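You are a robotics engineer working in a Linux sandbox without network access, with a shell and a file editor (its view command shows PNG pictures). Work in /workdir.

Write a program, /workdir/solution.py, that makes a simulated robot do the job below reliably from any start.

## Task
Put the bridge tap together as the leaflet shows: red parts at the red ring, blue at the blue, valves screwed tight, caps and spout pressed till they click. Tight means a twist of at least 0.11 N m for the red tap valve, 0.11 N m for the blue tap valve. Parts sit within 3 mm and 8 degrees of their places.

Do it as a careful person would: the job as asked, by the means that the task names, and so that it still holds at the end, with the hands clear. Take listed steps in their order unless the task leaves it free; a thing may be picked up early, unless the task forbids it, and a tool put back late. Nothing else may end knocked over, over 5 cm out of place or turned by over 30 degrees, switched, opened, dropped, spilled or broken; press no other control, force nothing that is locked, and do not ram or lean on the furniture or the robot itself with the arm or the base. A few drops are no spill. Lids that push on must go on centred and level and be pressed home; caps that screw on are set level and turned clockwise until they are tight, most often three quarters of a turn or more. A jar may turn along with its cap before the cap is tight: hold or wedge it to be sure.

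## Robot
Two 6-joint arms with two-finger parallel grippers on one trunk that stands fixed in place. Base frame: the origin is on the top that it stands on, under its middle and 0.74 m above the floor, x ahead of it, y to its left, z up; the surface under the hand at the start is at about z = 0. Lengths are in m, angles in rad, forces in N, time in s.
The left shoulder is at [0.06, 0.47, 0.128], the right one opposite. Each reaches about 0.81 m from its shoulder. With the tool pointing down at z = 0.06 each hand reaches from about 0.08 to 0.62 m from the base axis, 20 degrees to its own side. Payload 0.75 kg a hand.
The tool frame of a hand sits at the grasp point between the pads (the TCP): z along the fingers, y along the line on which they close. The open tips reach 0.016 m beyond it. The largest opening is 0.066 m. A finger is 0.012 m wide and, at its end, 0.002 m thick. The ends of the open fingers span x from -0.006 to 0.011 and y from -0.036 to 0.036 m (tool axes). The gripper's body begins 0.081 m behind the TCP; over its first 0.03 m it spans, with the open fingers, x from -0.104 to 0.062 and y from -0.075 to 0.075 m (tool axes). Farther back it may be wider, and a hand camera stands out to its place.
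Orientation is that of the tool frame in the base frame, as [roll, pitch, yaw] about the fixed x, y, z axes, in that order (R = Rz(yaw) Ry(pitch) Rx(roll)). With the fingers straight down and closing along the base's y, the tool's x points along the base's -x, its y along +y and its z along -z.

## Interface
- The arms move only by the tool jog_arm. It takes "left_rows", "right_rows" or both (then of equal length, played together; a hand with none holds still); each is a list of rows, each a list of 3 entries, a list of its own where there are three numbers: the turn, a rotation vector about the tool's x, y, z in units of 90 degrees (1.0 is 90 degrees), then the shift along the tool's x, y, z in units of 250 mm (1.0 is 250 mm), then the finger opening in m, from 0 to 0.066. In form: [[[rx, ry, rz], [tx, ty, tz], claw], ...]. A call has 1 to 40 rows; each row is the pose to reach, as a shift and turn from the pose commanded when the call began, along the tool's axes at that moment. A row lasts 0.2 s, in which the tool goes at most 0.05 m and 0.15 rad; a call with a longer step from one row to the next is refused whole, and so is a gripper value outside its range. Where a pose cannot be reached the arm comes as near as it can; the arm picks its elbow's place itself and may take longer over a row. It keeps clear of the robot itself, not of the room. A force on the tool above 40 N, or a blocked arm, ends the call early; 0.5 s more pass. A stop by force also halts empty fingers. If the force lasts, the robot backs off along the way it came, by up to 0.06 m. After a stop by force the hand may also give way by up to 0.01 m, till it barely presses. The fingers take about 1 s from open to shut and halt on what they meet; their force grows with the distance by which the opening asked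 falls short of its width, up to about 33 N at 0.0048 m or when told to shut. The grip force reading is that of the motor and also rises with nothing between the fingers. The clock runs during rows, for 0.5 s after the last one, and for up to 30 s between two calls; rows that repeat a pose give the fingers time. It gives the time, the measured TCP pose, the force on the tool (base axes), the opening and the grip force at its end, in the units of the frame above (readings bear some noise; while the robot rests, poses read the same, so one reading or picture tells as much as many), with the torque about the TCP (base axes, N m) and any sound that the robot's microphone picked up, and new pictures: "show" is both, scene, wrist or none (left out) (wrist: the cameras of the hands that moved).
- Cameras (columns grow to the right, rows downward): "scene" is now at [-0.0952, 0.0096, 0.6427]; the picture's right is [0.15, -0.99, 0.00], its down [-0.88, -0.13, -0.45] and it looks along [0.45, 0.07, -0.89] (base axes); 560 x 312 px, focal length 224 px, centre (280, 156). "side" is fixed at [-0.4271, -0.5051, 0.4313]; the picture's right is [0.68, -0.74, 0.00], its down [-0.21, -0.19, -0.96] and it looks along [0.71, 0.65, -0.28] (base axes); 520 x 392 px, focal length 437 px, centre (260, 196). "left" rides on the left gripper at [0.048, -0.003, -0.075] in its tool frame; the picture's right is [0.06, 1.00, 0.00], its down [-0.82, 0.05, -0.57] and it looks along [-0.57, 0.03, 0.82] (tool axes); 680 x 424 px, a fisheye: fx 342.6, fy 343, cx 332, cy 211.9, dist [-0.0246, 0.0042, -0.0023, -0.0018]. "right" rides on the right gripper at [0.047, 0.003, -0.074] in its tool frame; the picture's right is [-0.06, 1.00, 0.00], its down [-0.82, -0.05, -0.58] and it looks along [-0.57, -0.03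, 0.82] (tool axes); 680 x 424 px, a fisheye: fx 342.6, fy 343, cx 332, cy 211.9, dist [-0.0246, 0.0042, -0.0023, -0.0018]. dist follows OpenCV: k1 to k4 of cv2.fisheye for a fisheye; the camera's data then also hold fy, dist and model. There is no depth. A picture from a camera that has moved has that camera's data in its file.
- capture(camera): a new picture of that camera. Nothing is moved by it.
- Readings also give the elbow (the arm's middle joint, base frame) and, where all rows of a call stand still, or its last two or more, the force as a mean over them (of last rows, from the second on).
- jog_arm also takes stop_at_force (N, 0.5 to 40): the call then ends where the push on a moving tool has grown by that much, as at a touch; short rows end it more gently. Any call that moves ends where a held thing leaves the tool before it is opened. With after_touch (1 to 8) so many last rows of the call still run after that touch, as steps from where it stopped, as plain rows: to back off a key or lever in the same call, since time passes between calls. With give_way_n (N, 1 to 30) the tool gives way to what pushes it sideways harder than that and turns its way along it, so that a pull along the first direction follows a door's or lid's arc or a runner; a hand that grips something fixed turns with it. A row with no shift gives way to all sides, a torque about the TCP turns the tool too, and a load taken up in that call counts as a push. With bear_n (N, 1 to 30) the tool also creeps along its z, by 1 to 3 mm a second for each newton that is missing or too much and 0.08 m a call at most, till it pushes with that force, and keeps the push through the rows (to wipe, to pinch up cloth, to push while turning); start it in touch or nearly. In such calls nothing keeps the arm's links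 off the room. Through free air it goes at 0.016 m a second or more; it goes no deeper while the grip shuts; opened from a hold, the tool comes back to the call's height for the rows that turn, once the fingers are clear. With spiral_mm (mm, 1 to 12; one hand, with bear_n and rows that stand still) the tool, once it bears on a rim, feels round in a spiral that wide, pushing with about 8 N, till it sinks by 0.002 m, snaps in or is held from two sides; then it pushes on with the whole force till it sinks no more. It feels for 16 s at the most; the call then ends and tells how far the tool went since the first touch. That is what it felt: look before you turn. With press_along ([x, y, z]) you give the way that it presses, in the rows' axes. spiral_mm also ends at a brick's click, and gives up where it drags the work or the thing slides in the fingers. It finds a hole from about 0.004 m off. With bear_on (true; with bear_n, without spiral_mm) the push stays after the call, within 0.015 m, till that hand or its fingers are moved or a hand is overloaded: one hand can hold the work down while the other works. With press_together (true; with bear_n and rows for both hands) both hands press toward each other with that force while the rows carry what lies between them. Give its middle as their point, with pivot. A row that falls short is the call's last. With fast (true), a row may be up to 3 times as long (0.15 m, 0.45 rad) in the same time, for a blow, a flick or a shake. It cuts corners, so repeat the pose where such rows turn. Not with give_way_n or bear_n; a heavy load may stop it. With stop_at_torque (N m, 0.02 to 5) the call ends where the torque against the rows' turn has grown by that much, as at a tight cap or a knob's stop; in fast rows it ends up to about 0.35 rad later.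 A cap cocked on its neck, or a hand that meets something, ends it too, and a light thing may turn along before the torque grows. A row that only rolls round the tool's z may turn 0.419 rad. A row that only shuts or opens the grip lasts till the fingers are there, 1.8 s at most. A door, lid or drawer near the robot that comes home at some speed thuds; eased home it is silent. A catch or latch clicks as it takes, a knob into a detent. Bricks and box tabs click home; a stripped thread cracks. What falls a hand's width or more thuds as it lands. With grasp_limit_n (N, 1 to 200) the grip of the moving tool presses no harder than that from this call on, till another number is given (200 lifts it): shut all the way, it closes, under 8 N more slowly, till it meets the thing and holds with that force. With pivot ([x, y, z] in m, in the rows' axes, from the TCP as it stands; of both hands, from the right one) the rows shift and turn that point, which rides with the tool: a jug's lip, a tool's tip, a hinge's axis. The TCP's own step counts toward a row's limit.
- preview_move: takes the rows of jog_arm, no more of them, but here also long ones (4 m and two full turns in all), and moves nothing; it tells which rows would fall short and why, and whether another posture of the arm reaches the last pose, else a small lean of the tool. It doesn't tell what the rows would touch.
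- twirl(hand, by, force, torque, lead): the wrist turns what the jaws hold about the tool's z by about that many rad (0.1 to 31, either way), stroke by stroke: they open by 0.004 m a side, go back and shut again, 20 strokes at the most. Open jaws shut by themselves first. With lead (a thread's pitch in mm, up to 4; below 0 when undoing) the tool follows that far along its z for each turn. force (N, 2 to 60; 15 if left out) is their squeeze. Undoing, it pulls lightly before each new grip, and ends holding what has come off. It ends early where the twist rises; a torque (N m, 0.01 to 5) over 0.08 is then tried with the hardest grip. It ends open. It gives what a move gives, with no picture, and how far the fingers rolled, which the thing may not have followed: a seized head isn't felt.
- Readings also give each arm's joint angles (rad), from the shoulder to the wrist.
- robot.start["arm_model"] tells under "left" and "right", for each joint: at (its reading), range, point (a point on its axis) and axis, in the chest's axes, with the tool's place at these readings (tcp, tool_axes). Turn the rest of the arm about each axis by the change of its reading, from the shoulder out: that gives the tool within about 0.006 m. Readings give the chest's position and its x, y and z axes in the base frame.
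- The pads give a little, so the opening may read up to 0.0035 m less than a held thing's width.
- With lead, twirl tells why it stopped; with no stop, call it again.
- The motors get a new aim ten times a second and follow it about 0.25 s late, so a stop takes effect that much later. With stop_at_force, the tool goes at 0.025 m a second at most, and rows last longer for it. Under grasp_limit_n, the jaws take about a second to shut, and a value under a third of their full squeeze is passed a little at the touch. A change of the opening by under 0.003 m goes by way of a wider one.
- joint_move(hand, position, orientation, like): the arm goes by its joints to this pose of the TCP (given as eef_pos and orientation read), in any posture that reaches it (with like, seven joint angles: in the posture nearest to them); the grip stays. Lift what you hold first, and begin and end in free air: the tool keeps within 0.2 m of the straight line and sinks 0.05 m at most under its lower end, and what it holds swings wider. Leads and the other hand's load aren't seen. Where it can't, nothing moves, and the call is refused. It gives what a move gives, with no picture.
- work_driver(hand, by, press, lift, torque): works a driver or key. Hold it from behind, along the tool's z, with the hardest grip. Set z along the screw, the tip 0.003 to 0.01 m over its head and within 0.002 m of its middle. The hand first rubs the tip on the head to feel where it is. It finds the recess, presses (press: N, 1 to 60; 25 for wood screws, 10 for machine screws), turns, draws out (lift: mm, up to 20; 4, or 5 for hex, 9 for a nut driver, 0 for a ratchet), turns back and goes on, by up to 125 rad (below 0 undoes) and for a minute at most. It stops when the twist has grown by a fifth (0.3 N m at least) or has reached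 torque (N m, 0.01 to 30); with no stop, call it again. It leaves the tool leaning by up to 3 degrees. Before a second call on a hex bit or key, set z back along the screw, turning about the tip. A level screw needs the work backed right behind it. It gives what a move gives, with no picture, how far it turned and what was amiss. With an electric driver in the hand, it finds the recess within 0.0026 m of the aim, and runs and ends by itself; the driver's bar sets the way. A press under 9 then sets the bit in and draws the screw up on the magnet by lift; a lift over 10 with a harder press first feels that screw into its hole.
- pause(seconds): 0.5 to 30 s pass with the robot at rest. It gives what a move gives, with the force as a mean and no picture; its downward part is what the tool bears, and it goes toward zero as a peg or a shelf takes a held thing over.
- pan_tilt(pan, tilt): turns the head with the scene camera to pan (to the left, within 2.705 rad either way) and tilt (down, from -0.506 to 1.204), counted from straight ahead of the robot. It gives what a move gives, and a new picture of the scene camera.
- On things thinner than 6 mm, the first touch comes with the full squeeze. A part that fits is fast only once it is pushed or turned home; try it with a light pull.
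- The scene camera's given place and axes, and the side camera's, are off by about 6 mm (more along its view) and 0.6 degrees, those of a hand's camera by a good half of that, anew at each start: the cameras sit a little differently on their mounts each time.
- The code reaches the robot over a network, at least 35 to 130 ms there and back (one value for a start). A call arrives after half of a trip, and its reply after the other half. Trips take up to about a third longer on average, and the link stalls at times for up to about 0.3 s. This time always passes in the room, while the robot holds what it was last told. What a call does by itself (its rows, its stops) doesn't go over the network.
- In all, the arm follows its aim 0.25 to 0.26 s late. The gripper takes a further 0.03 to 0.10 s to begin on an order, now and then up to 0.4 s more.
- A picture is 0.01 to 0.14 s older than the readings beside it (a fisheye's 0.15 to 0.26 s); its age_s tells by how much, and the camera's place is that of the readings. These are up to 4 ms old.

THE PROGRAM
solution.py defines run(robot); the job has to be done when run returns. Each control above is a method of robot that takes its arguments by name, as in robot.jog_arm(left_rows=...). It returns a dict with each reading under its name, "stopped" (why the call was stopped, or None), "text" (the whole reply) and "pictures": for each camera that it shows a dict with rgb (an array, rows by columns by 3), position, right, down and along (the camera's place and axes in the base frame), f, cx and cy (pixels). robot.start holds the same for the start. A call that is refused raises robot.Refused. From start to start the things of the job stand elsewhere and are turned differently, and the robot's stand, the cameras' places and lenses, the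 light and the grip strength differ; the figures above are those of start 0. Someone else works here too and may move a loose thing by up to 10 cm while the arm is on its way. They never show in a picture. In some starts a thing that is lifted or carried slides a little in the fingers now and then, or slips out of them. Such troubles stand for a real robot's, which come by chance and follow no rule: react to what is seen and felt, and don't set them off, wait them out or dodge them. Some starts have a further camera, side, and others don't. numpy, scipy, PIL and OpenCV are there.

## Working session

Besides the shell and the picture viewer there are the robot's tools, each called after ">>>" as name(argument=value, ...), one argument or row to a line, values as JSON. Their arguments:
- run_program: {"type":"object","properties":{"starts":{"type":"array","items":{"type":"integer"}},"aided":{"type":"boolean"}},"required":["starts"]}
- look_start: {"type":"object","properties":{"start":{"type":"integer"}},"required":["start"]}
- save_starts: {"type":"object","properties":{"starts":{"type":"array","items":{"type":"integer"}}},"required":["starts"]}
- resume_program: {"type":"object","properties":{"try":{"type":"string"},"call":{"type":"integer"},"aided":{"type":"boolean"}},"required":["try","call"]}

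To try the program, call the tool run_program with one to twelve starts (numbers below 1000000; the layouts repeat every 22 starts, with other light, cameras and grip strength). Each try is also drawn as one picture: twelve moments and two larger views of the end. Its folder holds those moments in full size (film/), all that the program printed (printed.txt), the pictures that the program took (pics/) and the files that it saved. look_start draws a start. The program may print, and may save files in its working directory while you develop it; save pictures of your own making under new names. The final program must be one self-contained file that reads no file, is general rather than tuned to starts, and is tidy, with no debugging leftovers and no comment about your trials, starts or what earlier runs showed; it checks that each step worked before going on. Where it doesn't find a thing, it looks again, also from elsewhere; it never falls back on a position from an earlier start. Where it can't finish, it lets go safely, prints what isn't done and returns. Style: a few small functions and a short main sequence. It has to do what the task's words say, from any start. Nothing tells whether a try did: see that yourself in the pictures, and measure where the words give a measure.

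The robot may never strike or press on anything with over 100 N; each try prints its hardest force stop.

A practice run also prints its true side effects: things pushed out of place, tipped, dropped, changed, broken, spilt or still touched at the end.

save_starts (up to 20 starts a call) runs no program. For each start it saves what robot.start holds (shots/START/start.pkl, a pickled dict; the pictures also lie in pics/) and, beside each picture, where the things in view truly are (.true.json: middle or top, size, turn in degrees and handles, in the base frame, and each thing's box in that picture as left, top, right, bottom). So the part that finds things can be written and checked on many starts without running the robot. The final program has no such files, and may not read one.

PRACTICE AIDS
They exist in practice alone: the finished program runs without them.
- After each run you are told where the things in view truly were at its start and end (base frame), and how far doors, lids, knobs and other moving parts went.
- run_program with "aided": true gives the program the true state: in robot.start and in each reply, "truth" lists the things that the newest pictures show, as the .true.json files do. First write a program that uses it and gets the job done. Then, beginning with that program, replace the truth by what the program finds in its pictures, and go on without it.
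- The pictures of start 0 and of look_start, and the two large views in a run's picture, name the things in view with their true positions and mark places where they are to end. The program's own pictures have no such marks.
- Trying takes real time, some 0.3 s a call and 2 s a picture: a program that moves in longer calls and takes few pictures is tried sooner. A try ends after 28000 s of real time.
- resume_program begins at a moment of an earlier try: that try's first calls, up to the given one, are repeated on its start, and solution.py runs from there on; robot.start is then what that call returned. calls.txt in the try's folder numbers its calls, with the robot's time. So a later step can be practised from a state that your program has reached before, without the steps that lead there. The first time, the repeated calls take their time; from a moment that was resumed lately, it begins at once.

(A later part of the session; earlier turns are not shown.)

>>> run_program(
  starts=[116,96,98,99,100,101],
  aided=true,
)

```text
start 116: the program ran to its end; ended at 1169 s after 486 calls; force stops 0; side effects: none; picture: runs/030_start116/film.png
truly, at the start (base frame, m): bridge tap body middle [0.285, -0.012, 0.047], turned -93.0 degrees; valve shroud middle [0.443, 0.097, 0.013], turned 113.0 degrees; cross head middle [0.195, 0.269, 0.019], turned -68.0 degrees; valve shroud middle [0.104, 0.119, 0.013], turned 103.0 degrees; cross head middle [0.366, 0.447, 0.014], turned -129.0 degrees; red tap valve middle [0.379, 0.354, 0.054], turned -88.0 degrees; red index cap middle [0.267, -0.35, 0.017], turned 161.0 degrees; blue tap valve middle [0.434, 0.322, 0.05], turned -33.0 degrees; blue index cap middle [0.43, -0.307, 0.017], turned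 5.0 degrees; swan neck spout middle [0.324, -0.399, 0.102], turned -97.0 degrees; bridge tap parts board middle [0.301, 0.306, 0.021], turned -88.0 degrees; bridge tap leaflet middle [0.599, -0.103, 0.133], turned -92.0 degrees; bridge tap parts board middle [0.287, -0.355, 0.05], turned -97.0 degrees
truly, at the end (base frame, m): bridge tap body middle [0.284, -0.011, 0.047], turned -93.0 degrees; valve shroud middle [0.288, 0.063, 0.099], turned 112.0 degrees; cross head middle [0.281, -0.086, 0.122], turned 178.0 degrees; valve shroud middle [0.281, -0.085, 0.099], turned 73.0 degrees; cross head middle [0.287, 0.063, 0.122], turned -3.0 degrees; red tap valve middle [0.287, 0.064, 0.099], turned -89.0 degrees; red index cap middle [0.287, 0.064, 0.14], turned -37.0 degrees; blue tap valve middle [0.281, -0.086, 0.099], turned 38.0 degrees; blue index cap middle [0.281, -0.086, 0.14], turned 2.0 degrees; swan neck spout middle [0.231, -0.01, 0.157], turned -91.0 degrees; bridge tap parts board middle [0.287, -0.355, 0.05], turned -97.0 degrees; bridge tap parts board middle [0.301, 0.306, 0.021], turned -88.0 degrees; brown spares box left lid wing middle [0.439, -0.709, 0.002], turned to 0.0 degrees (shut 90.0, open 0.0); brown spares box tuck flap middle [0.56, -0.618, 0.002], turned to -0.0 degrees (shut 90.0, open 0.0)
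truly, parts that move: brown spares box left lid wing turns from 90 (shut) to 0 (open) degrees: 0 at the start, 0 to 0 on the way, 0 at the end; brown spares box tuck flap turns from 90 (shut) to 0 (open) degrees: -0 at the start, -0 to -0 on the way, -0 at the end; brown spares box lid turns from 90 (shut) to 0 (open) degrees: -0 at the start, -0 to -0 on the way, -0 at the end; brown spares box left back ear turns from 90 (shut) to 0 (open) degrees: 0 at the start, 0 to 0 on the way, 0 at the end
#311 Trouble: the cross head can't be put on as it is held.
#487 The tap is together.

start 96: the program ran to its end; ended at 1167 s after 515 calls; force stops 0; side effects: none; picture: runs/030_start96/film.png
truly, at the start (base frame, m): bridge tap body middle [0.244, -0.03, 0.047], turned -152.0 degrees; valve shroud middle [0.244, 0.279, 0.022], turned -93.0 degrees; cross head middle [0.252, 0.354, 0.019], turned 21.0 degrees; valve shroud middle [0.351, 0.289, 0.022], turned -113.0 degrees; cross head middle [0.206, 0.187, 0.019], turned 168.0 degrees; red tap valve middle [0.45, 0.292, 0.05], turned -90.0 degrees; red index cap middle [0.24, -0.254, 0.017], turned 17.0 degrees; blue tap valve middle [0.499, 0.229, 0.041], turned 29.0 degrees; blue index cap middle [0.358, -0.236, 0.017], turned 150.0 degrees; swan neck spout middle [0.367, -0.375, 0.102], turned -90.0 degrees; bridge tap parts board middle [0.325, 0.275, 0.021], turned -90.0 degrees; bridge tap parts board middle [0.325, -0.335, 0.05], turned -90.0 degrees; bridge tap leaflet middle [0.613, -0.041, 0.133], turned -83.0 degrees
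truly, at the end (base frame, m): bridge tap body middle [0.244, -0.03, 0.047], turned -151.0 degrees; valve shroud middle [0.179, -0.066, 0.099], turned -111.0 degrees; cross head middle [0.309, 0.007, 0.122], turned 29.0 degrees; valve shroud middle [0.31, 0.006, 0.099], turned -159.0 degrees; cross head middle [0.178, -0.065, 0.122], turned 119.0 degrees; red tap valve middle [0.31, 0.006, 0.099], turned 180.0 degrees; red index cap middle [0.31, 0.006, 0.14], turned 46.0 degrees; blue tap valve middle [0.178, -0.066, 0.099], turned -62.0 degrees; blue index cap middle [0.178, -0.066, 0.14], turned 165.0 degrees; swan neck spout middle [0.218, 0.017, 0.157], turned -151.0 degrees; bridge tap parts board middle [0.325, -0.335, 0.05], turned -90.0 degrees; bridge tap parts board middle [0.325, 0.275, 0.021], turned -90.0 degrees; brown spares box left lid wing middle [0.439, -0.709, 0.002], turned to 0.0 degrees (shut 90.0, open 0.0); brown spares box tuck flap middle [0.56, -0.618, 0.002], turned to -0.0 degrees (shut 90.0, open 0.0); brown spares box lid middle [0.56, -0.711, 0.002], turned to -0.0 degrees (shut 90.0, open 0.0)
truly, parts that move: brown spares box left lid wing turns from 90 (shut) to 0 (open) degrees: 0 at the start, 0 to 0 on the way, 0 at the end; brown spares box tuck flap turns from 90 (shut) to 0 (open) degrees: -0 at the start, -0 to -0 on the way, -0 at the end; brown spares box lid turns from 90 (shut) to 0 (open) degrees: -0 at the start, -0 to -0 on the way, -0 at the end
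#516 The tap is together.

start 98: the program ran to its end; ended at 1646 s after 617 calls; force stops 0; side effects: none; picture: runs/030_start98/film.png
truly, at the start (base frame, m): bridge tap body middle [0.276, -0.027, 0.047], turned -26.0 degrees; valve shroud middle [0.064, 0.259, 0.013], turned 87.0 degrees; cross head middle [0.399, 0.159, 0.019], turned -34.0 degrees; valve shroud middle [0.267, 0.356, 0.022], turned 174.0 degrees; cross head middle [0.223, 0.164, 0.019], turned 96.0 degrees; red tap valve middle [0.367, 0.309, 0.052], turned 48.0 degrees; red index cap middle [0.303, -0.187, 0.008], turned 23.0 degrees; blue tap valve middle [0.462, 0.282, 0.05], turned -161.0 degrees; blue index cap middle [0.433, -0.337, 0.017], turned -137.0 degrees; swan neck spout middle [0.351, -0.412, 0.102], turned -93.0 degrees; bridge tap parts board middle [0.325, 0.275, 0.021], turned -90.0 degrees; bridge tap leaflet middle [0.603, -0.028, 0.133], turned -89.0 degrees; bridge tap parts board middle [0.311, -0.37, 0.05], turned -93.0 degrees
truly, at the end (base frame, m): bridge tap body middle [0.276, -0.027, 0.047], turned -27.0 degrees; valve shroud middle [0.209, 0.005, 0.099], turned -38.0 degrees; cross head middle [0.4, 0.159, 0.019], turned -34.0 degrees; valve shroud middle [0.343, -0.062, 0.099], turned 165.0 degrees; cross head middle [0.312, 0.224, 0.019], turned 75.0 degrees; red tap valve middle [0.209, 0.006, 0.099], turned -11.0 degrees; red index cap middle [0.303, -0.187, 0.008], turned 23.0 degrees; blue tap valve middle [0.343, -0.061, 0.099], turned 154.0 degrees; blue index cap middle [0.433, -0.337, 0.017], turned -137.0 degrees; swan neck spout middle [0.351, -0.412, 0.102], turned -93.0 degrees; bridge tap parts board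 middle [0.311, -0.37, 0.05], turned -93.0 degrees; bridge tap parts board middle [0.326, 0.275, 0.021], turned -90.0 degrees; brown spares box left lid wing middle [0.439, -0.709, 0.002], turned to 0.0 degrees (shut 90.0, open 0.0); brown spares box tuck flap middle [0.56, -0.618, 0.002], turned to -0.0 degrees (shut 90.0, open 0.0)
truly, parts that move: brown spares box left lid wing turns from 90 (shut) to 0 (open) degrees: 0 at the start, 0 to 0 on the way, 0 at the end; brown spares box tuck flap turns from 90 (shut) to 0 (open) degrees: -0 at the start, -0 to -0 on the way, -0 at the end; brown spares box lid turns from 90 (shut) to 0 (open) degrees: -0 at the start, -0 to -0 on the way, -0 at the end; brown spares box left back ear turns from 90 (shut) to 0 (open) degrees: 0 at the start, 0 to 0 on the way, 0 at the end
#267 Trouble: the shroud is no longer where it was.
#400 Trouble: the cross head can't be put on as it is held.
#428 Trouble: the cross head can't be put on as it is held.
#462 Trouble: the cross head can't be put on as it is held.
#490 Trouble: the cross head can't be put on as it is held.
#518 Trouble: the cross head can't be put on as it is held.
#546 Trouble: the cross head can't be put on as it is held.
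#575 Trouble: the cross head can't be put on as it is held.
#606 Trouble: the cross head can't be put on as it is held.
#618 Not done: blue cross head, red cross head, blue cap, red cap, middle spout

start 99: the program ran to its end; ended at 1047 s after 458 calls; force stops 0; side effects: none; picture: runs/030_start99/film.png
truly, at the start (base frame, m): bridge tap body middle [0.296, 0.11, 0.047], turned -85.0 degrees; valve shroud middle [0.468, 0.44, 0.022], turned 148.0 degrees; cross head middle [0.343, 0.4, 0.019], turned -104.0 degrees; valve shroud middle [0.427, 0.304, 0.022], turned 145.0 degrees; cross head middle [0.125, 0.235, 0.01], turned 126.0 degrees; red tap valve middle [0.293, 0.522, 0.05], turned -121.0 degrees; red index cap middle [0.278, -0.14, 0.017], turned -165.0 degrees; blue tap valve middle [0.336, 0.335, 0.05], turned 20.0 degrees; blue index cap middle [0.45, -0.152, 0.017], turned 147.0 degrees; swan neck spout middle [0.357, -0.22, 0.102], turned -85.0 degrees; bridge tap parts board middle [0.312, -0.184, 0.05], turned -85.0 degrees; bridge tap parts board middle [0.325, 0.425, 0.021], turned -90.0 degrees; bridge tap leaflet middle [0.618, 0.056, 0.133], turned -79.0 degrees
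truly, at the end (base frame, m): bridge tap body middle [0.291, 0.112, 0.047], turned -87.0 degrees; valve shroud middle [0.296, 0.037, 0.099], turned 106.0 degrees; cross head middle [0.287, 0.187, 0.122], turned -87.0 degrees; valve shroud middle [0.288, 0.186, 0.099], turned 147.0 degrees; cross head middle [0.296, 0.037, 0.122], turned -177.0 degrees; red tap valve middle [0.287, 0.187, 0.099], turned -120.0 degrees; red index cap middle [0.287, 0.187, 0.14], turned -162.0 degrees; blue tap valve middle [0.295, 0.038, 0.099], turned -8.0 degrees; blue index cap middle [0.295, 0.038, 0.14], turned -134.0 degrees; swan neck spout middle [0.238, 0.11, 0.157], turned -87.0 degrees; bridge tap parts board middle [0.325, 0.425, 0.021], turned -90.0 degrees; brown spares box left lid wing middle [0.439, -0.559, 0.002], turned to 0.0 degrees (shut 90.0, open 0.0); brown spares box left back ear middle [0.425, -0.658, 0.002], turned to 0.0 degrees (shut 90.0, open 0.0); brown spares box tuck flap middle [0.56, -0.468, 0.002], turned to -0.0 degrees (shut 90.0, open 0.0); brown spares box lid middle [0.56, -0.561, 0.002], turned to -0.0 degrees (shut 90.0, open 0.0); blue hinge carton middle [0.23, -0.73, 0.01], turned 86.0 degrees
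truly, parts that move: brown spares box left lid wing turns from 90 (shut) to 0 (open) degrees: 0 at the start, 0 to 0 on the way, 0 at the end; brown spares box left back ear turns from 90 (shut) to 0 (open) degrees: 0 at the start, 0 to 0 on the way, 0 at the end; brown spares box tuck flap turns from 90 (shut) to 0 (open) degrees: -0 at the start, -0 to -0 on the way, -0 at the end; brown spares box lid turns from 90 (shut) to 0 (open) degrees: -0 at the start, -0 to -0 on the way, -0 at the end
#459 The tap is together.

start 100: the program ran to its end; ended at 2282 s after 900 calls; force stops 8, the hardest at 53 N; side effects: mt spout is still touched; picture: runs/030_start100/film.png
truly, at the start (base frame, m): bridge tap body middle [0.258, 0.084, 0.047], turned 31.0 degrees; valve shroud middle [0.277, 0.441, 0.022], turned 151.0 degrees; cross head middle [0.564, 0.428, 0.01], turned -164.0 degrees; valve shroud middle [0.227, 0.381, 0.022], turned -9.0 degrees; cross head middle [0.187, 0.284, 0.019], turned 9.0 degrees; red tap valve middle [0.497, 0.364, 0.041], turned -12.0 degrees; red index cap middle [0.256, -0.13, 0.017], turned 171.0 degrees; blue tap valve middle [0.385, 0.269, 0.05], turned 26.0 degrees; blue index cap middle [0.433, -0.206, 0.017], turned -66.0 degrees; swan neck spout middle [0.344, -0.275, 0.102], turned -97.0 degrees; bridge tap parts board middle [0.325, 0.375, 0.021], turned -90.0 degrees; bridge tap parts board middle [0.308, -0.23, 0.05], turned -97.0 degrees; bridge tap leaflet middle [0.62, -0.001, 0.133], turned -82.0 degrees
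truly, at the end (base frame, m): 
truly, parts that move: brown spares box left lid wing turns from 90 (shut) to 0 (open) degrees: 0 at the start, 0 to 0 on the way, 0 at the end; brown spares box tuck flap turns from 90 (shut) to 0 (open) degrees: -0 at the start, -0 to -0 on the way, -0 at the end; brown spares box left back ear turns from 90 (shut) to 0 (open) degrees: 0 at the start, 0 to 0 on the way, 0 at the end; brown spares box lid turns from 90 (shut) to 0 (open) degrees: -0 at the start, -0 to -0 on the way, -0 at the end; brown spares box right lid wing turns from 90 (shut) to 0 (open) degrees: 0 at the start, 0 to 0 on the way, 0 at the end; brown spares box back wall turns from 90 (shut) to 0 (open) degrees: -0 at the start, -0 to -0 on the way, -0 at the end
#527 Trouble: the spout does not sit right on the tap.
#787 Trouble: no loose spout is in sight.
}, **options)
                 ~~~~~~~~~~~~~~~~~~^^^^^^^^^^^^^^^^^^^^^^^^^^^^^^^^^^^^^^^^^^
  File "solution.py", line 1523, in g
    if len(LOG)>MAXCALLS: raise KeyboardInterrupt('too many calls')
                          ^^^^^^^^^^^^^^^^^^^^^^^^^^^^^^^^^^^^^^^^^
KeyboardInterrupt: too many calls

start 101: the program ran to its end; ended at 1146 s after 486 calls; force stops 0; side effects: none; picture: runs/030_start101/film.png
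truly, at the start (base frame, m): bridge tap body middle [0.263, -0.034, 0.047], turned -122.0 degrees; valve shroud middle [0.335, 0.376, 0.022], turned 25.0 degrees; cross head middle [0.058, 0.308, 0.01], turned -28.0 degrees; valve shroud middle [0.399, 0.393, 0.022], turned 128.0 degrees; cross head middle [0.11, 0.195, 0.01], turned -82.0 degrees; red tap valve middle [0.473, 0.367, 0.05], turned -89.0 degrees; red index cap middle [0.311, -0.36, 0.017], turned -35.0 degrees; blue tap valve middle [0.422, 0.17, 0.05], turned -13.0 degrees; blue index cap middle [0.359, -0.327, 0.017], turned 176.0 degrees; swan neck spout middle [0.324, -0.419, 0.102], turned -98.0 degrees; bridge tap parts board middle [0.288, -0.374, 0.05], turned -98.0 degrees; bridge tap parts board middle [0.325, 0.275, 0.021], turned -90.0 degrees; bridge tap leaflet middle [0.614, -0.1, 0.133], turned -84.0 degrees
truly, at the end (base frame, m): bridge tap body middle [0.26, -0.033, 0.047], turned -121.0 degrees; valve shroud middle [0.222, -0.099, 0.099], turned -6.0 degrees; cross head middle [0.298, 0.03, 0.122], turned -32.0 degrees; valve shroud middle [0.298, 0.03, 0.099], turned 141.0 degrees; cross head middle [0.221, -0.098, 0.122], turned 60.0 degrees; red tap valve middle [0.298, 0.031, 0.099], turned -136.0 degrees; red index cap middle [0.298, 0.031, 0.14], turned -173.0 degrees; blue tap valve middle [0.221, -0.098, 0.099], turned 2.0 degrees; blue index cap middle [0.221, -0.098, 0.14], turned -124.0 degrees; swan neck spout middle [0.214, -0.005, 0.157], turned -122.0 degrees; bridge tap parts board middle [0.288, -0.374, 0.05], turned -98.0 degrees; bridge tap parts board middle [0.325, 0.275, 0.021], turned -90.0 degrees; brown spares box left lid wing middle [0.439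, -0.709, 0.002], turned to 0.0 degrees (shut 90.0, open 0.0); brown spares box tuck flap middle [0.56, -0.618, 0.002], turned to -0.0 degrees (shut 90.0, open 0.0)
truly, parts that move: brown spares box left lid wing turns from 90 (shut) to 0 (open) degrees: 0 at the start, 0 to 0 on the way, 0 at the end; brown spares box tuck flap turns from 90 (shut) to 0 (open) degrees: -0 at the start, -0 to -0 on the way, -0 at the end; brown spares box lid turns from 90 (shut) to 0 (open) degrees: -0 at the start, -0 to -0 on the way, -0 at the end; brown spares box left back ear turns from 90 (shut) to 0 (open) degrees: 0 at the start, 0 to 0 on the way, 0 at the end
#313 Trouble: the cross head is no longer where it was.
#487 The tap is together.
```

```bash
cd /workdir; ls; ls src tools dev; wc -l src/*; cd tools; python3 sm.py 030 | head -150
```

```text
__pycache__
dev
old
pics
runs
shots
solution.py
src
start0
tools
v
dev:
aid.py
base.py
e1.py
e10.py
e2.py
e3.py
e4.py
e5.py
e6.py
e7.py
e8.py
e9.py
mech.py
rec.py
rec2.py
res.py
x21.py
x22.py
x24.py

src:
10_geometry.py
20_shapes.py
22_models.py
30_view.py
35_search.py
40_arm.py
50_bench.py
60_survey.py
70_work.py

tools:
a1.py
a10.py
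a2.py
a3.py
a4.py
a5.py
a6.py
a7.py
a8.py
a9.py
ak.py
b1.py
b2.py
b3.py
build.sh
c1.py
c2.py
c3.py
c4.py
c5.py
c6.py
cam.py
d1.py
d2.py
d3.py
ed.py
f1.py
f2.py
f3.py
f4.py
f5.py
f6.py
f7.py
f8.py
fit.py
fits.py
g1.py
g2.py
g3.py
j.py
k1.py
k2.py
k3.py
k4.py
k5.py
kin.py
lay.py
lib.py
m1.py
mont.py
o.sh
p1.py
p2.py
p3.py
p4.py
peck.py
pics.py
q1.py
r1.py
r2.py
r3.py
r4.py
s1.py
s10.py
s2.py
s3.py
s4.py
s5.py
s6.py
s7.py
s8.py
s9.py
sm.py
t1.py
truth.py
  105 src/10_geometry.py
   75 src/20_shapes.py
  110 src/22_models.py
  184 src/30_view.py
  142 src/35_search.py
  197 src/40_arm.py
  150 src/50_bench.py
  147 src/60_survey.py
  392 src/70_work.py
 1502 total
## 030_start100
 | bva@6 SURVEYeeeeeeeeTpsm | rva@138 Tpsm | bsh@213 Tpm | rsh@243 Tpm | bhe@273 Tpm | rhe@303 Tpm | bca@332 Tpm | rca@356 Tpm | msp@379 TpwwwmADJTmADJTmADJTmADJTmADJTmADJT <spout does not sit right on the tap.> SURVEYe | msp@539 SURVEYeAROUND{body#551 [-105.   32.   -3.]}{#551 pop}eee{body#620 [ 4. 47. -5.]}e{body#623 [ -7. -23. -10.]}{#623  the force on the tool passe}{#625  the force on the tool passe}{#627  the force on the tool passe}e{body#629 [-12.  15.  -9.]}{#629  the arm was blocked (hand o}{body#631 [-5. 10. -5.]}{#631  the arm was blocked (hand o}{#633  the arm was blocked (hand o}e{#635 pop}{#637  the force on the tool passe}{#639  the force on the tool passe}ee{#647  the force on the tool passe}{#649  the force on the tool passe}{#651  the force on the tool passe}e{body#653 [ 0. -5.  0.]}{#653  the arm was blocked (hand o}{body#655 [ -1. -22.   0.]}{body#657 [ 1. 36.  0.]}e{body#661 [  3. -22.  -5.]}ee{#667 pop}eee{body#681 [ -5. -35.   5.]}e{body#683 [ 13.  -9. -13.]}{body#685 [-2. -4.  1.]}{#685 pop}e{body#687 [-3.  5. -1.]}eeeeee{#711 thud}{#711 pop}eeeeeeeeeeeeeeeee <Trouble: no loose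 spout is in sight.> SURVEY | msp@814 SURVEYAROUNDeeeeee <cpu 489> 
## 030_start101
 | bva@6 SURVEYeeeeeeeeeeeTpsm | rva@163 Tpsm | bsh@249 Tpm | rsh@280 Tpm | bhe@310 T <cross head is no longer where it was> SURVEYeee | bhe@328 Tpm | rhe@359 Tpm | bca@389 Tpm | rca@412 Tpm | msp@435 Tpwwwm | bhe@477 m | rhe@481 m <The tap is together.>  <cpu 211> 
## 030_start116
 | bva@6 SURVEYeeeeeeeeeTpsm | rva@157 Tpsm | bsh@240 Tpm | rsh@271 Tpm | bhe@303 T <cross head can't be put on as it is > DOWNeSURVEY | bhe@326 Tpm | rhe@356 Tpm | bca@386 Tpm | rca@411 Tpm | msp@435 Tpwwwm | bhe@477 m | rhe@481 m <The tap is together.>  <cpu 194> 
## 030_start96
 | bva@6 SURVEYeeeeeeeeeTpppsm | rva@167 Tpsm | bsh@250 Tpppppm | rsh@315 Tpm | bhe@346 Tppm | rhe@386 Tpm | bca@416 Tpm | rca@440 Tpm | msp@463 Tpwwwm | bhe@506 m | rhe@510 m <The tap is together.>  <cpu 185> 
## 030_start98
 | bva@6 SURVEYeeeeeeeeeeeTpsmsm | rva@182 Tpsm | bsh@264 T <shroud is no longer where it was.> SURVEYeee | bsh@286 Tpppppm | rsh@362 Tpm | bhe@392 T <cross head can't be put on as it is > DOWNeSURVEYee | bhe@420 T <cross head can't be put on as it is > DOWNeSURVEYee | bhe@453 T <cross head can't be put on as it is > DOWNeSURVEYee | bhe@482 T <cross head can't be put on as it is > DOWNeSURVEYee | bhe@509 T <cross head can't be put on as it is > DOWNeSURVEYee | bhe@538 T <cross head can't be put on as it is > DOWNeSURVEYee | bhe@567 T <cross head can't be put on as it is > DOWNeSURVEYee | bhe@597 T <cross head can't be put on as it is > DOWNe <Not done: blue cross head, red cross>  <cpu 341> 
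## 030_start99
 | bva@6 SURVEYeeeeeeeeTpsm | rva@144 Tpsm | bsh@214 Tpm | rsh@244 Tpm | bhe@275 Tpm | rhe@304 Tpm | bca@333 Tppm | rca@367 Tpm | msp@392 Tpwwpwwm | bhe@449 m | rhe@453 m <The tap is together.>  <cpu 159> 
```

```bash
cd /workdir; cat src/70_work.py
```

```text
# ---------------------------------------------------------------- taking and moving parts

def rests(bench, shape, turns):
    """Poses in which a shape, turned in one of some ways, can be left on a free level spot."""
    turns = frame(-apply(turns, [shape.middle])[:, 0]) @ turns
    turns = raised(turns, -apply(turns, shape.cloud)[..., 2].min(1))
    poses = products(frame(lattice((0.1, -0.35, 0.005), (0.45, 0.5, 0.005), 0.035)), turns)
    gaps = bench.obstacles(-1).query(apply(poses, shape.cloud[::11]), distance_upper_bound=0.03)[0].min(1)
    return poses[np.argsort(np.random.default_rng(0).random(len(poses)) * MM - np.minimum(gaps, 0.03))[:150]]


def lying(kind):
    """The ways to leave a part: upright, or on its side, from where it may drop onto its foot."""
    return products(about("z", circle(12)), about("y", DEG * np.array([-90, 90] if kind is SPOUTS else [0, 80, 90])))


def grasp_costs(bench, part, poses, floor=0.0):
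    """For each arm, each of some poses of a part and each grasp, how hard it is to take or leave the part so."""
    kind = part.kind
    own = [cramp(KDTree(kind.shape.cloud), backed(kind.grasps, way), hand_cloud(kind.opening), -1) for way in (0, 0.025, 0.05)]
    bench.parts.remove(part)
    costs = [bench.costs(arm, kind, poses[:, None] @ kind.grasps, floor) for arm in bench.arms]
    bench.parts.append(part)
    return costs + np.max(own, 0)


def seat_costs(bench, kind):
    """The spout may go in pointing elsewhere, at the cost of turning it afterwards, which needs room."""
    if kind is not SPOUTS:
        return np.zeros(len(kind.seats))
    angles = bearing(kind.seats[:, :, 0])
    sweep = apply(bench.body @ SOCKET @ about("z", np.outer(angles, np.linspace(0.1, 1, 10))), SPOUT.tubes[-1].grid[-2])
    return (angles != 0) * (6 + abs(angles) + 30 * (bench.obstacles().query(sweep)[0].min((1, 2)) < 0.008))


def plan(bench, part, place):
    """The cost, arm and grasp of the best way to bring a part to a place; and a pose to leave it in first, or None."""
    kind = part.kind
    take = grasp_costs(bench, part, part.pose[None], part.cloud[:, 2].min())
    put = (grasp_costs(bench, part, bench.body @ place @ kind.seats) + seat_costs(bench, kind)[:, None]).min(1, keepdims=True)
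    put += (kind.tilts / (0.35 if kind is HEADS else 0.6)) ** 2
    total, stops, detour = take + put, [None], 25 if kind is SPOUTS else 10
    if total.min() > detour + 6:
        stops += list(rests(bench, kind.shape, lying(kind)))
        between = grasp_costs(bench, part, np.array(stops[1:]), 0.005)
        onward = (between + put).min((0, 2), keepdims=True).clip(0, 30) + 3 * lean(np.array(stops[1:]))[:, None]
        total = np.concatenate([total, detour + take + between + onward / 2], 1)
    arm, stop, grasp = np.unravel_index(total.argmin(), total.shape)
    return total.min(), part, bench.arms[arm], kind.grasps[grasp], stops[stop]


def take_hold(bench, arm, part, grasp):
    """Takes a last look at a part and grips it. Gives the tool's goal."""
    kind = part.kind
    arm.claw = kind.opening
    bench.travel(arm, backed(part.pose @ grasp, 0.05))
    fit = Fit([arm.look()], kind.shape, part.pose, (3, 3, 1.5, 0.5, 0.5, 2), frame(part.middle))
    bench.parts.remove(part)
    grip = fit.pose @ grasp
    arm.shunned.append(grip)
    if fit.quality < 0.28:
        raise Trouble(f"the {kind.name} is no longer where it was")
    arm.line(backed(grip, 0.025))
    arm.correct()
    arm.line(grip, 0.012)
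    if arm.bears(9):
        grip = raised(grip, min(arm.lag[2], 0.004))
        arm.line(grip)
    elif length(arm.lag) > 0.0025:
        arm.correct()
        arm.line(grip)
    if length(arm.lag) > 0.007 or abs(arm.grip(0) - kind.width) > 0.0045:
        raise Trouble(f"the fingers did not close well on the {kind.name}")
    arm.shunned.pop()
    arm.load = Part(kind, part.colour, inverse(arm.pose) @ fit.pose)
    arm.load.pose[1, 3] -= apply(arm.load.pose, origin(grasp))[1]
    return grip


def pick(bench, arm, part, grasp):
    arm.line(raised(take_hold(bench, arm, part, grasp), part.kind.lift), 0.007)
    if part.kind is not SPOUTS:
        arm.look_at_load((2, 0.7, 1.5, 1, 2.5, 2))


def let_go(arm):
    """Opens the fingers a little and draws the hand back. Gives the part that was held, where it was left."""
    part, arm.load = arm.load and dataclasses.replace(arm.load, pose=arm.pose @ arm.load.pose), None
    arm.grip(min(arm.reading("grip_width") + 0.016, OPEN))
    arm.goal, arm.trim = arm.joints, np.zeros(3)
    with contextlib.suppress(Trouble):
        arm.line(backed(arm.pose, 0.05), 0.012)
    return part


def lower(arm, goal, end, force, step=0.003):
    """Goes down in steps to a height over a goal, or till the load bears with some force or clicks.

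    Gives how far off the goal the load has landed.
    """
    landing = arm.miss(goal)
    for height in np.r_[np.arange(origin(arm.forward(arm.goal) - goal)[2] - step, end + MM, -step), end]:
        arm.line(raised(goal, height), 0.003)
        landing = arm.miss(goal) if arm.miss(goal)[2] < landing[2] - MM else landing
        arm.load.fast = any(sound in arm.reply["text"] for sound in ("snap", "click"))
        if arm.load.fast or arm.bears(force):
            break
    return np.r_[landing[:2], arm.miss(goal)[2]]


def set_down(bench, arm, rest):
    """Leaves the load on the bench and notes how it has come to lie."""
    goal = rest @ inverse(arm.load.pose)
    bench.travel(arm, raised(goal, 0.03))
    arm.line(raised(goal, 0.011), 0.006)
    lower(arm, goal, -0.015, 7)
    inspect(bench, examine(bench, np.minimum(let_go(arm).middle, (1, 1, 0.04))))


# ---------------------------------------------------------------- putting parts on

def see_body(bench, view, spot):
    """The body's pose as a view of a spot on it has it."""
    fit = Fit([view], bench.tap, bench.body, (4, 4, 1, 0.5, 0.5, 1), bench.body @ spot)
    if fit.quality < 0.22:
        bench.body_seen = False
        raise Trouble("the tap's body is no longer where it was")
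    return fit.pose


def views_of_tap(bench, arm, spot, *stance):
    """Two views of a spot on the body, with the cameras' poses in the body's frame."""
    views = bench.look_twice(arm, origin(bench.body @ spot), *stance)
    for view in views:
        seen = Fit([view], bench.tap, bench.body, (3, 3, 2, 0.7, 0.7, 1), bench.body @ spot)
        if seen.quality > 0.33:
            bench.learn(arm, seen)
        view.pose, view.play = inverse(seen.pose) @ view.pose, 0.25
    return views


def sight(bench, arm, seat):
    """Brings the load near its seat, so that the hand's camera sees both. Gives the tool's pose that would seat it."""
    kind, goal = arm.load.kind, bench.body @ seat @ inverse(arm.load.pose)
    top = raised(seat, kind.lift - 0.016)
    shifts = np.outer(np.arange(-0.04, 0.12, 0.008), unit(np.cross(UP, goal[:3, 1])))
    poses = products(frame(shifts), raised(goal, kind.lift + np.array([0, 0.02, 0.04])))
    costs = arm.effort(poses) + cramp(bench.obstacles(), poses, arm.cloud, 0) + length(origin(poses - goal)) / 0.04
    bench.travel(arm, poses[np.argmin(costs + abs(origin(inverse(poses) @ bench.body @ top)[:, 0] - 0.034) / 0.008)])
    goal = see_body(bench, arm.look_at_load((1, 0.5, 1, 0.7, 1.5, 1)), top) @ seat @ inverse(arm.load.pose)
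    if arm.miss(goal)[2] < kind.lift - 0.01:
        arm.line(raised(arm.pose, kind.lift - arm.miss(goal)[2]))
    arm.line(raised(goal, max(arm.miss(goal)[2], kind.lift) - 0.002))
    return goal


def watch(bench, arm):
    """The other hand's camera measures where the held spout is. Gives its pose in the body's frame."""
    views = views_of_tap(bench, bench.other(arm), raised(SOCKET, 0.015), 0.15, 1.0)
    tool = inverse(bench.body) @ arm.pose
    guess, *swung = tool @ about("y", np.array([0, -0.25, 0.25, -0.5, 0.5])) @ arm.load.pose
    fit = best_fit(views, SPOUT, guess, (4, 3, 4, 2, 3, 2), tool, swung)
    if fit.quality < SEEN:
        raise Trouble("the spout does not sit right in the fingers")
    arm.load.pose = inverse(tool) @ fit.pose
    return fit.pose


def sight_spout(bench, arm, seat):
    """The spout hides its socket from the hand that holds it, so it is brought down under the other hand's eye."""
    goal = bench.body @ seat @ inverse(arm.load.pose)
    if length(origin(arm.pose - goal)) > SPOUTS.lift:
        bench.travel(arm, raised(goal, SPOUTS.lift))
    for _ in range(4):
        miss = difference(watch(bench, arm), raised(seat, SPOUTS.entry + 0.012))
        goal = bench.body @ seat @ inverse(arm.load.pose)
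        if length(miss[:3]) < 0.008 and length(miss[3:]) < 3 * DEG:
            break
        arm.line(raised(goal, max(miss[2], 0) + SPOUTS.entry + 0.015), 0.008)
        arm.line(raised(goal, SPOUTS.entry + 0.012), 0.008)
    return goal


def best_seat(bench, arm, place):
    kind = arm.load.kind
    goals = bench.body @ place @ kind.seats @ inverse(arm.load.pose)
    costs = bench.costs(arm, kind, goals) + seat_costs(bench, kind) + 0.3 * length(difference(goals, arm.pose))
    if costs.min() > 30:
        raise Trouble(f"the {kind.name} can't be put on as it is held")
    return place @ kind.seats[costs.argmin()]


def press(arm, goal):
    """Presses the load home. Gives the height over the goal at which it stays."""
    return lower(arm, goal, *((-0.025, 22) if arm.load.kind.clicks else (-0.006, 10)), 0.004)[2]


def catch(misses):
    """The chance that a part goes in when it lands so far beside its seat."""
    return np.exp(-(length(misses[..., :2]) / 0.0018) ** 4)


def thread_on(bench, arm, seat):
    """Lowers the load onto its seat. Where it meets a rim it is lifted and tried where the way in is then most likely."""
    kind = arm.load.kind
    loosely = kind is SPOUTS and abs(bearing(seat[:, 0])) > DEG
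    offsets = bench.random.normal(size=(600, 3)) * (0.0025, 0.0025, 0)
    chances, rim = np.ones(len(offsets)), -np.inf if kind.clicks else 0.012
    for attempt in range(14):
        offset = offsets[np.argmax(catch(offsets - offsets[:, None]) @ chances)] * (attempt > 0)
        goal = frame(offset) @ (sight_spout if kind is SPOUTS else sight)(bench, arm, seat)
        for gap in (0.011, 0.007):
            arm.line(raised(goal, kind.entry + gap), 0.006)
            arm.correct(0.6)
        landing = offset + lower(arm, goal, kind.entry - 0.015, 8)
        chances, rim = chances ** 0.97 * (1 - 0.85 * catch(offsets - landing)), max(rim, min(landing[2], 0.007))
        if landing[2] < kind.entry - 0.005 and not arm.load.fast and (kind is not SPOUTS or is_in(watch(bench, arm), seat, kind)):
            bench.park()
            height = lower(arm, goal, 0.006, 7)[2] if loosely else press(arm, goal)
            if kind is SPOUTS or height < rim - 0.004:
                return
        if arm.load.fast:
            return
        arm.line(raised(goal, kind.entry + 0.014), 0.008)
    raise Trouble(f"the {kind.name} does not go on")


def bring(bench, kind, colour, place):
    """Puts a part on its place on the body, by way of new grips where one won't do."""
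    for _ in range(5):
        cost, part, arm, grasp, rest = min((plan(bench, part, place) for part in find(bench, kind, colour, place)), key=lambda way: way[0])
        if cost > 70:
            bench.parts.remove(part)
            raise Trouble(f"no hand can take the {kind.name} as it lies")
        pick(bench, arm, part, grasp)
        if rest is None:
            thread_on(bench, arm, best_seat(bench, arm, place))
            bench.parts.append(let_go(arm))
            return bench.parts[-1]
        set_down(bench, arm, rest)
    raise Trouble(f"the {kind.name} can't be got into a good grip")


# ---------------------------------------------------------------- making parts fast

STROKE, TIGHT = 2 * np.pi / 3, 0.11


def reach_hexagon(bench, hexagon):
    """Brings open fingers down around a valve, so that they have room for a stroke. Gives the arm."""
    starts = pointing(origin(bench.body @ hexagon), circle(24))
    strokes = starts[:, None] @ about("z", np.linspace(0, STROKE + 0.3, 9))
    costs = np.array([bench.costs(arm, VALVES, strokes).max(1) for arm in bench.arms])
    if not np.isfinite(costs.min()):
        raise Trouble("no hand reaches the valve from above")
    arm, start = bench.arms[costs.min(1).argmin()], starts[costs.min(0).argmin()]
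    arm.claw = VALVES.opening
    bench.travel(arm, raised(start, 0.05))
    start[:3, 3] = origin(see_body(bench, arm.look(), hexagon) @ hexagon)
    arm.line(raised(start, 0.02))
    arm.correct()
    arm.line(start, 0.01)
    return arm


def turn(arm, angle, pace, torque):
    """Turns the hand clockwise. Tells whether it met that torque on the way."""
    arm.follow(arm.goal + np.outer(np.linspace(0, angle, int(angle / pace) + 1)[1:], np.eye(6)[5]), stop_at_torque=torque)
    return "torque" in (arm.reply["stopped"] or "")


def centre_of_turn(poses):
    """Where the middle lines of the pads cross at two poses. Turning about any other point would drag the tap along."""
    return np.linalg.solve(poses[:, :2, 1], dot(poses[:, :2, 1], poses[:, :2, 3]))


def screw_tight(bench, valve, place):
    """Turns a valve by its hexagon, a third of a turn at a time, till it twice takes well over the twist that is asked."""
    for height in (0.027, 0.023, 0.022):
        arm = reach_hexagon(bench, raised(place, height))
        start = arm.forward(arm.goal)
        for _ in range(13):
            if abs(arm.grip(0) - VALVES.width) > 0.0025:
                break
            before = arm.pose
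            valve.fast = turn(arm, STROKE, 0.13, 1.4 * TIGHT) and turn(arm, 0.3, 0.03, 1.8 * TIGHT)
            if not arm.sure:
                break
            start[:2, 3] = centre_of_turn(np.array([before, arm.pose]))
            arm.grip(VALVES.opening)
            arm.follow(arm.paced([arm.goal, arm.solve(start)]))
        let_go(arm)
        if valve.fast:
            return


def adjust(bench, part, seat):
    """Grips a part that is on its place, turns it toward its seat as far as one grip allows, and there presses it home."""
    kind, shares = part.kind, np.linspace(0, 1, 9)
    angle = difference(bench.body @ seat, part.pose)[5]
    costs = np.maximum.accumulate(grasp_costs(bench, part, part.pose @ about("z", shares * angle)), 1)
    costs += ((shares < 1) * (28 - 20 * shares))[:, None] + (kind.tilts / 0.6) ** 2
    index, stop, grasp = np.unravel_index(costs.argmin(), costs.shape)
    if costs.min() > 50:
        raise Trouble(f"no hand can take the {kind.name} where it sits")
    arm = bench.arms[index]
    grip = take_hold(bench, arm, part, kind.grasps[grasp])
    turns = np.outer(eased(abs(angle) / 0.06) * shares[stop] * angle, np.eye(6)[5])
    way = nudged(grip, turns, frame(apply(grip @ inverse(kind.grasps[grasp]), origin(kind.grasps[grasp]) * UP)))
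    if arm.follow(arm.solve(way)) and shares[stop] == 1:
        press(arm, raised(way[-1], origin(bench.body @ seat - part.pose)[2]))
        arm.load.fast = True
    bench.parts.append(dataclasses.replace(let_go(arm), pose=part.pose @ about("z", shares[stop] * angle)))
    return bench.parts[-1]


def measure(bench, part, seats):
    """Looks from two sides at a part on the tap. Gives the nearest of some seats and how far the part is off it."""
    arm, shape = min(bench.arms, key=lambda arm: length(origin(arm.pose) - part.middle)), part.kind.shape
    guess = seats[0] @ about("z", bearing((inverse(bench.body @ seats[0]) @ part.pose)[:, 0]))
    stance = (raised(SOCKET, 0.015), 0.15, 0.9) if shape is SPOUT else (guess @ frame(shape.middle), 0.09 + shape.size / 2)
    fit = best_fit(views_of_tap(bench, arm, *stance), shape, guess, (0.7, 0.7, 2.5, 1.5, 1.5, 5))
    if fit.quality < SEEN or origin(fit.pose - guess)[2] < -0.006:
        bench.parts.remove(part)
        raise Trouble(f"the {part.kind.name} is not seen on the tap")
    part.pose, misses = bench.body @ fit.pose, difference(fit.pose, seats)
    return seats[length(misses).argmin()], misses[length(misses).argmin()]


def install(bench, kind, colour, place):
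    """Brings a part to its place, makes it fast, and checks that it sits right."""
    seats = raised(place, -0.006 * (kind is VALVES)) @ kind.seats[:1 if kind is SPOUTS else None]
    bench.mount((kind, colour))
    part = find(bench, kind, colour, place)[0]
    for _ in range(6):
        if not is_in(part.pose, bench.body @ seats[0], kind):
            part = bring(bench, kind, colour, place)
        if kind is VALVES:
            screw_tight(bench, part, place)
        seat, miss = measure(bench, part, seats)
        aligned = kind not in (HEADS, SPOUTS) or abs(miss[5]) < 4.5 * DEG
        if aligned and miss[2] < 0.004 and (part.fast or kind in (SHROUDS, HEADS)):
            part.pose = bench.body @ seat @ about("z", miss[5])
            return bench.mount((kind, colour), part)
        if kind is not VALVES and is_in(part.pose, bench.body @ seat, kind):
            part = adjust(bench, part, seat if not aligned else seat @ about("z", miss[5]))
    bench.parts.remove(part)
    raise Trouble(f"the {kind.name} does not sit right on the tap")


# ---------------------------------------------------------------- the job

def recover(bench):
    """Puts down what is held and frees the hands."""
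    for arm in bench.arms:
        if load := arm.load:
            as_held = pointing((0, 0, 0), circle(6), (0, 0.4)) @ load.pose
            poses = rests(bench, load.kind.shape, np.r_[lying(load.kind), as_held])
            costs = bench.costs(arm, load.kind, poses @ inverse(load.pose), 0.005)
            unsteady = 1 - (abs(poses[:, 2, 0]) if load.kind is SPOUTS else poses[:, 2, 2])
            set_down(bench, arm, poses[np.argmin(costs + 10 * np.sqrt(abs(unsteady)))])
        elif arm.claw < OPEN and not np.allclose(arm.goal, PARKED):
            let_go(arm)


def persist(bench, step, *details):
    """Does a step; after trouble it frees the hands, looks the bench over and tries again. Tells whether it worked."""
    for bench.failures in range(8):
        try:
            if bench.failures:
                recover(bench)
                survey(bench)
            step(bench, *details)
            return True
        except Exception as trouble:  # whatever went wrong, the hands must still be freed
            print(f"Trouble: {trouble}.")
    return False


STEPS = [(kind, colour, post) for kind in KINDS[:4] for colour, post in POSTS.items()] + [(SPOUTS, "middle", SOCKET)]
STEPS += [step for step in STEPS if step[0] is HEADS]  # a touch can turn a head, so both are checked again


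def run(robot):
    bench = Bench(robot)
    get_ready(bench)
    left = list(itertools.dropwhile(lambda step: persist(bench, install, *step), STEPS))
    persist(bench, recover)
    persist(bench, Bench.park)
    print("Not done: " + ", ".join({f"{colour} {kind.name}": 0 for kind, colour, _ in left}) if left else "The tap is together.")
```

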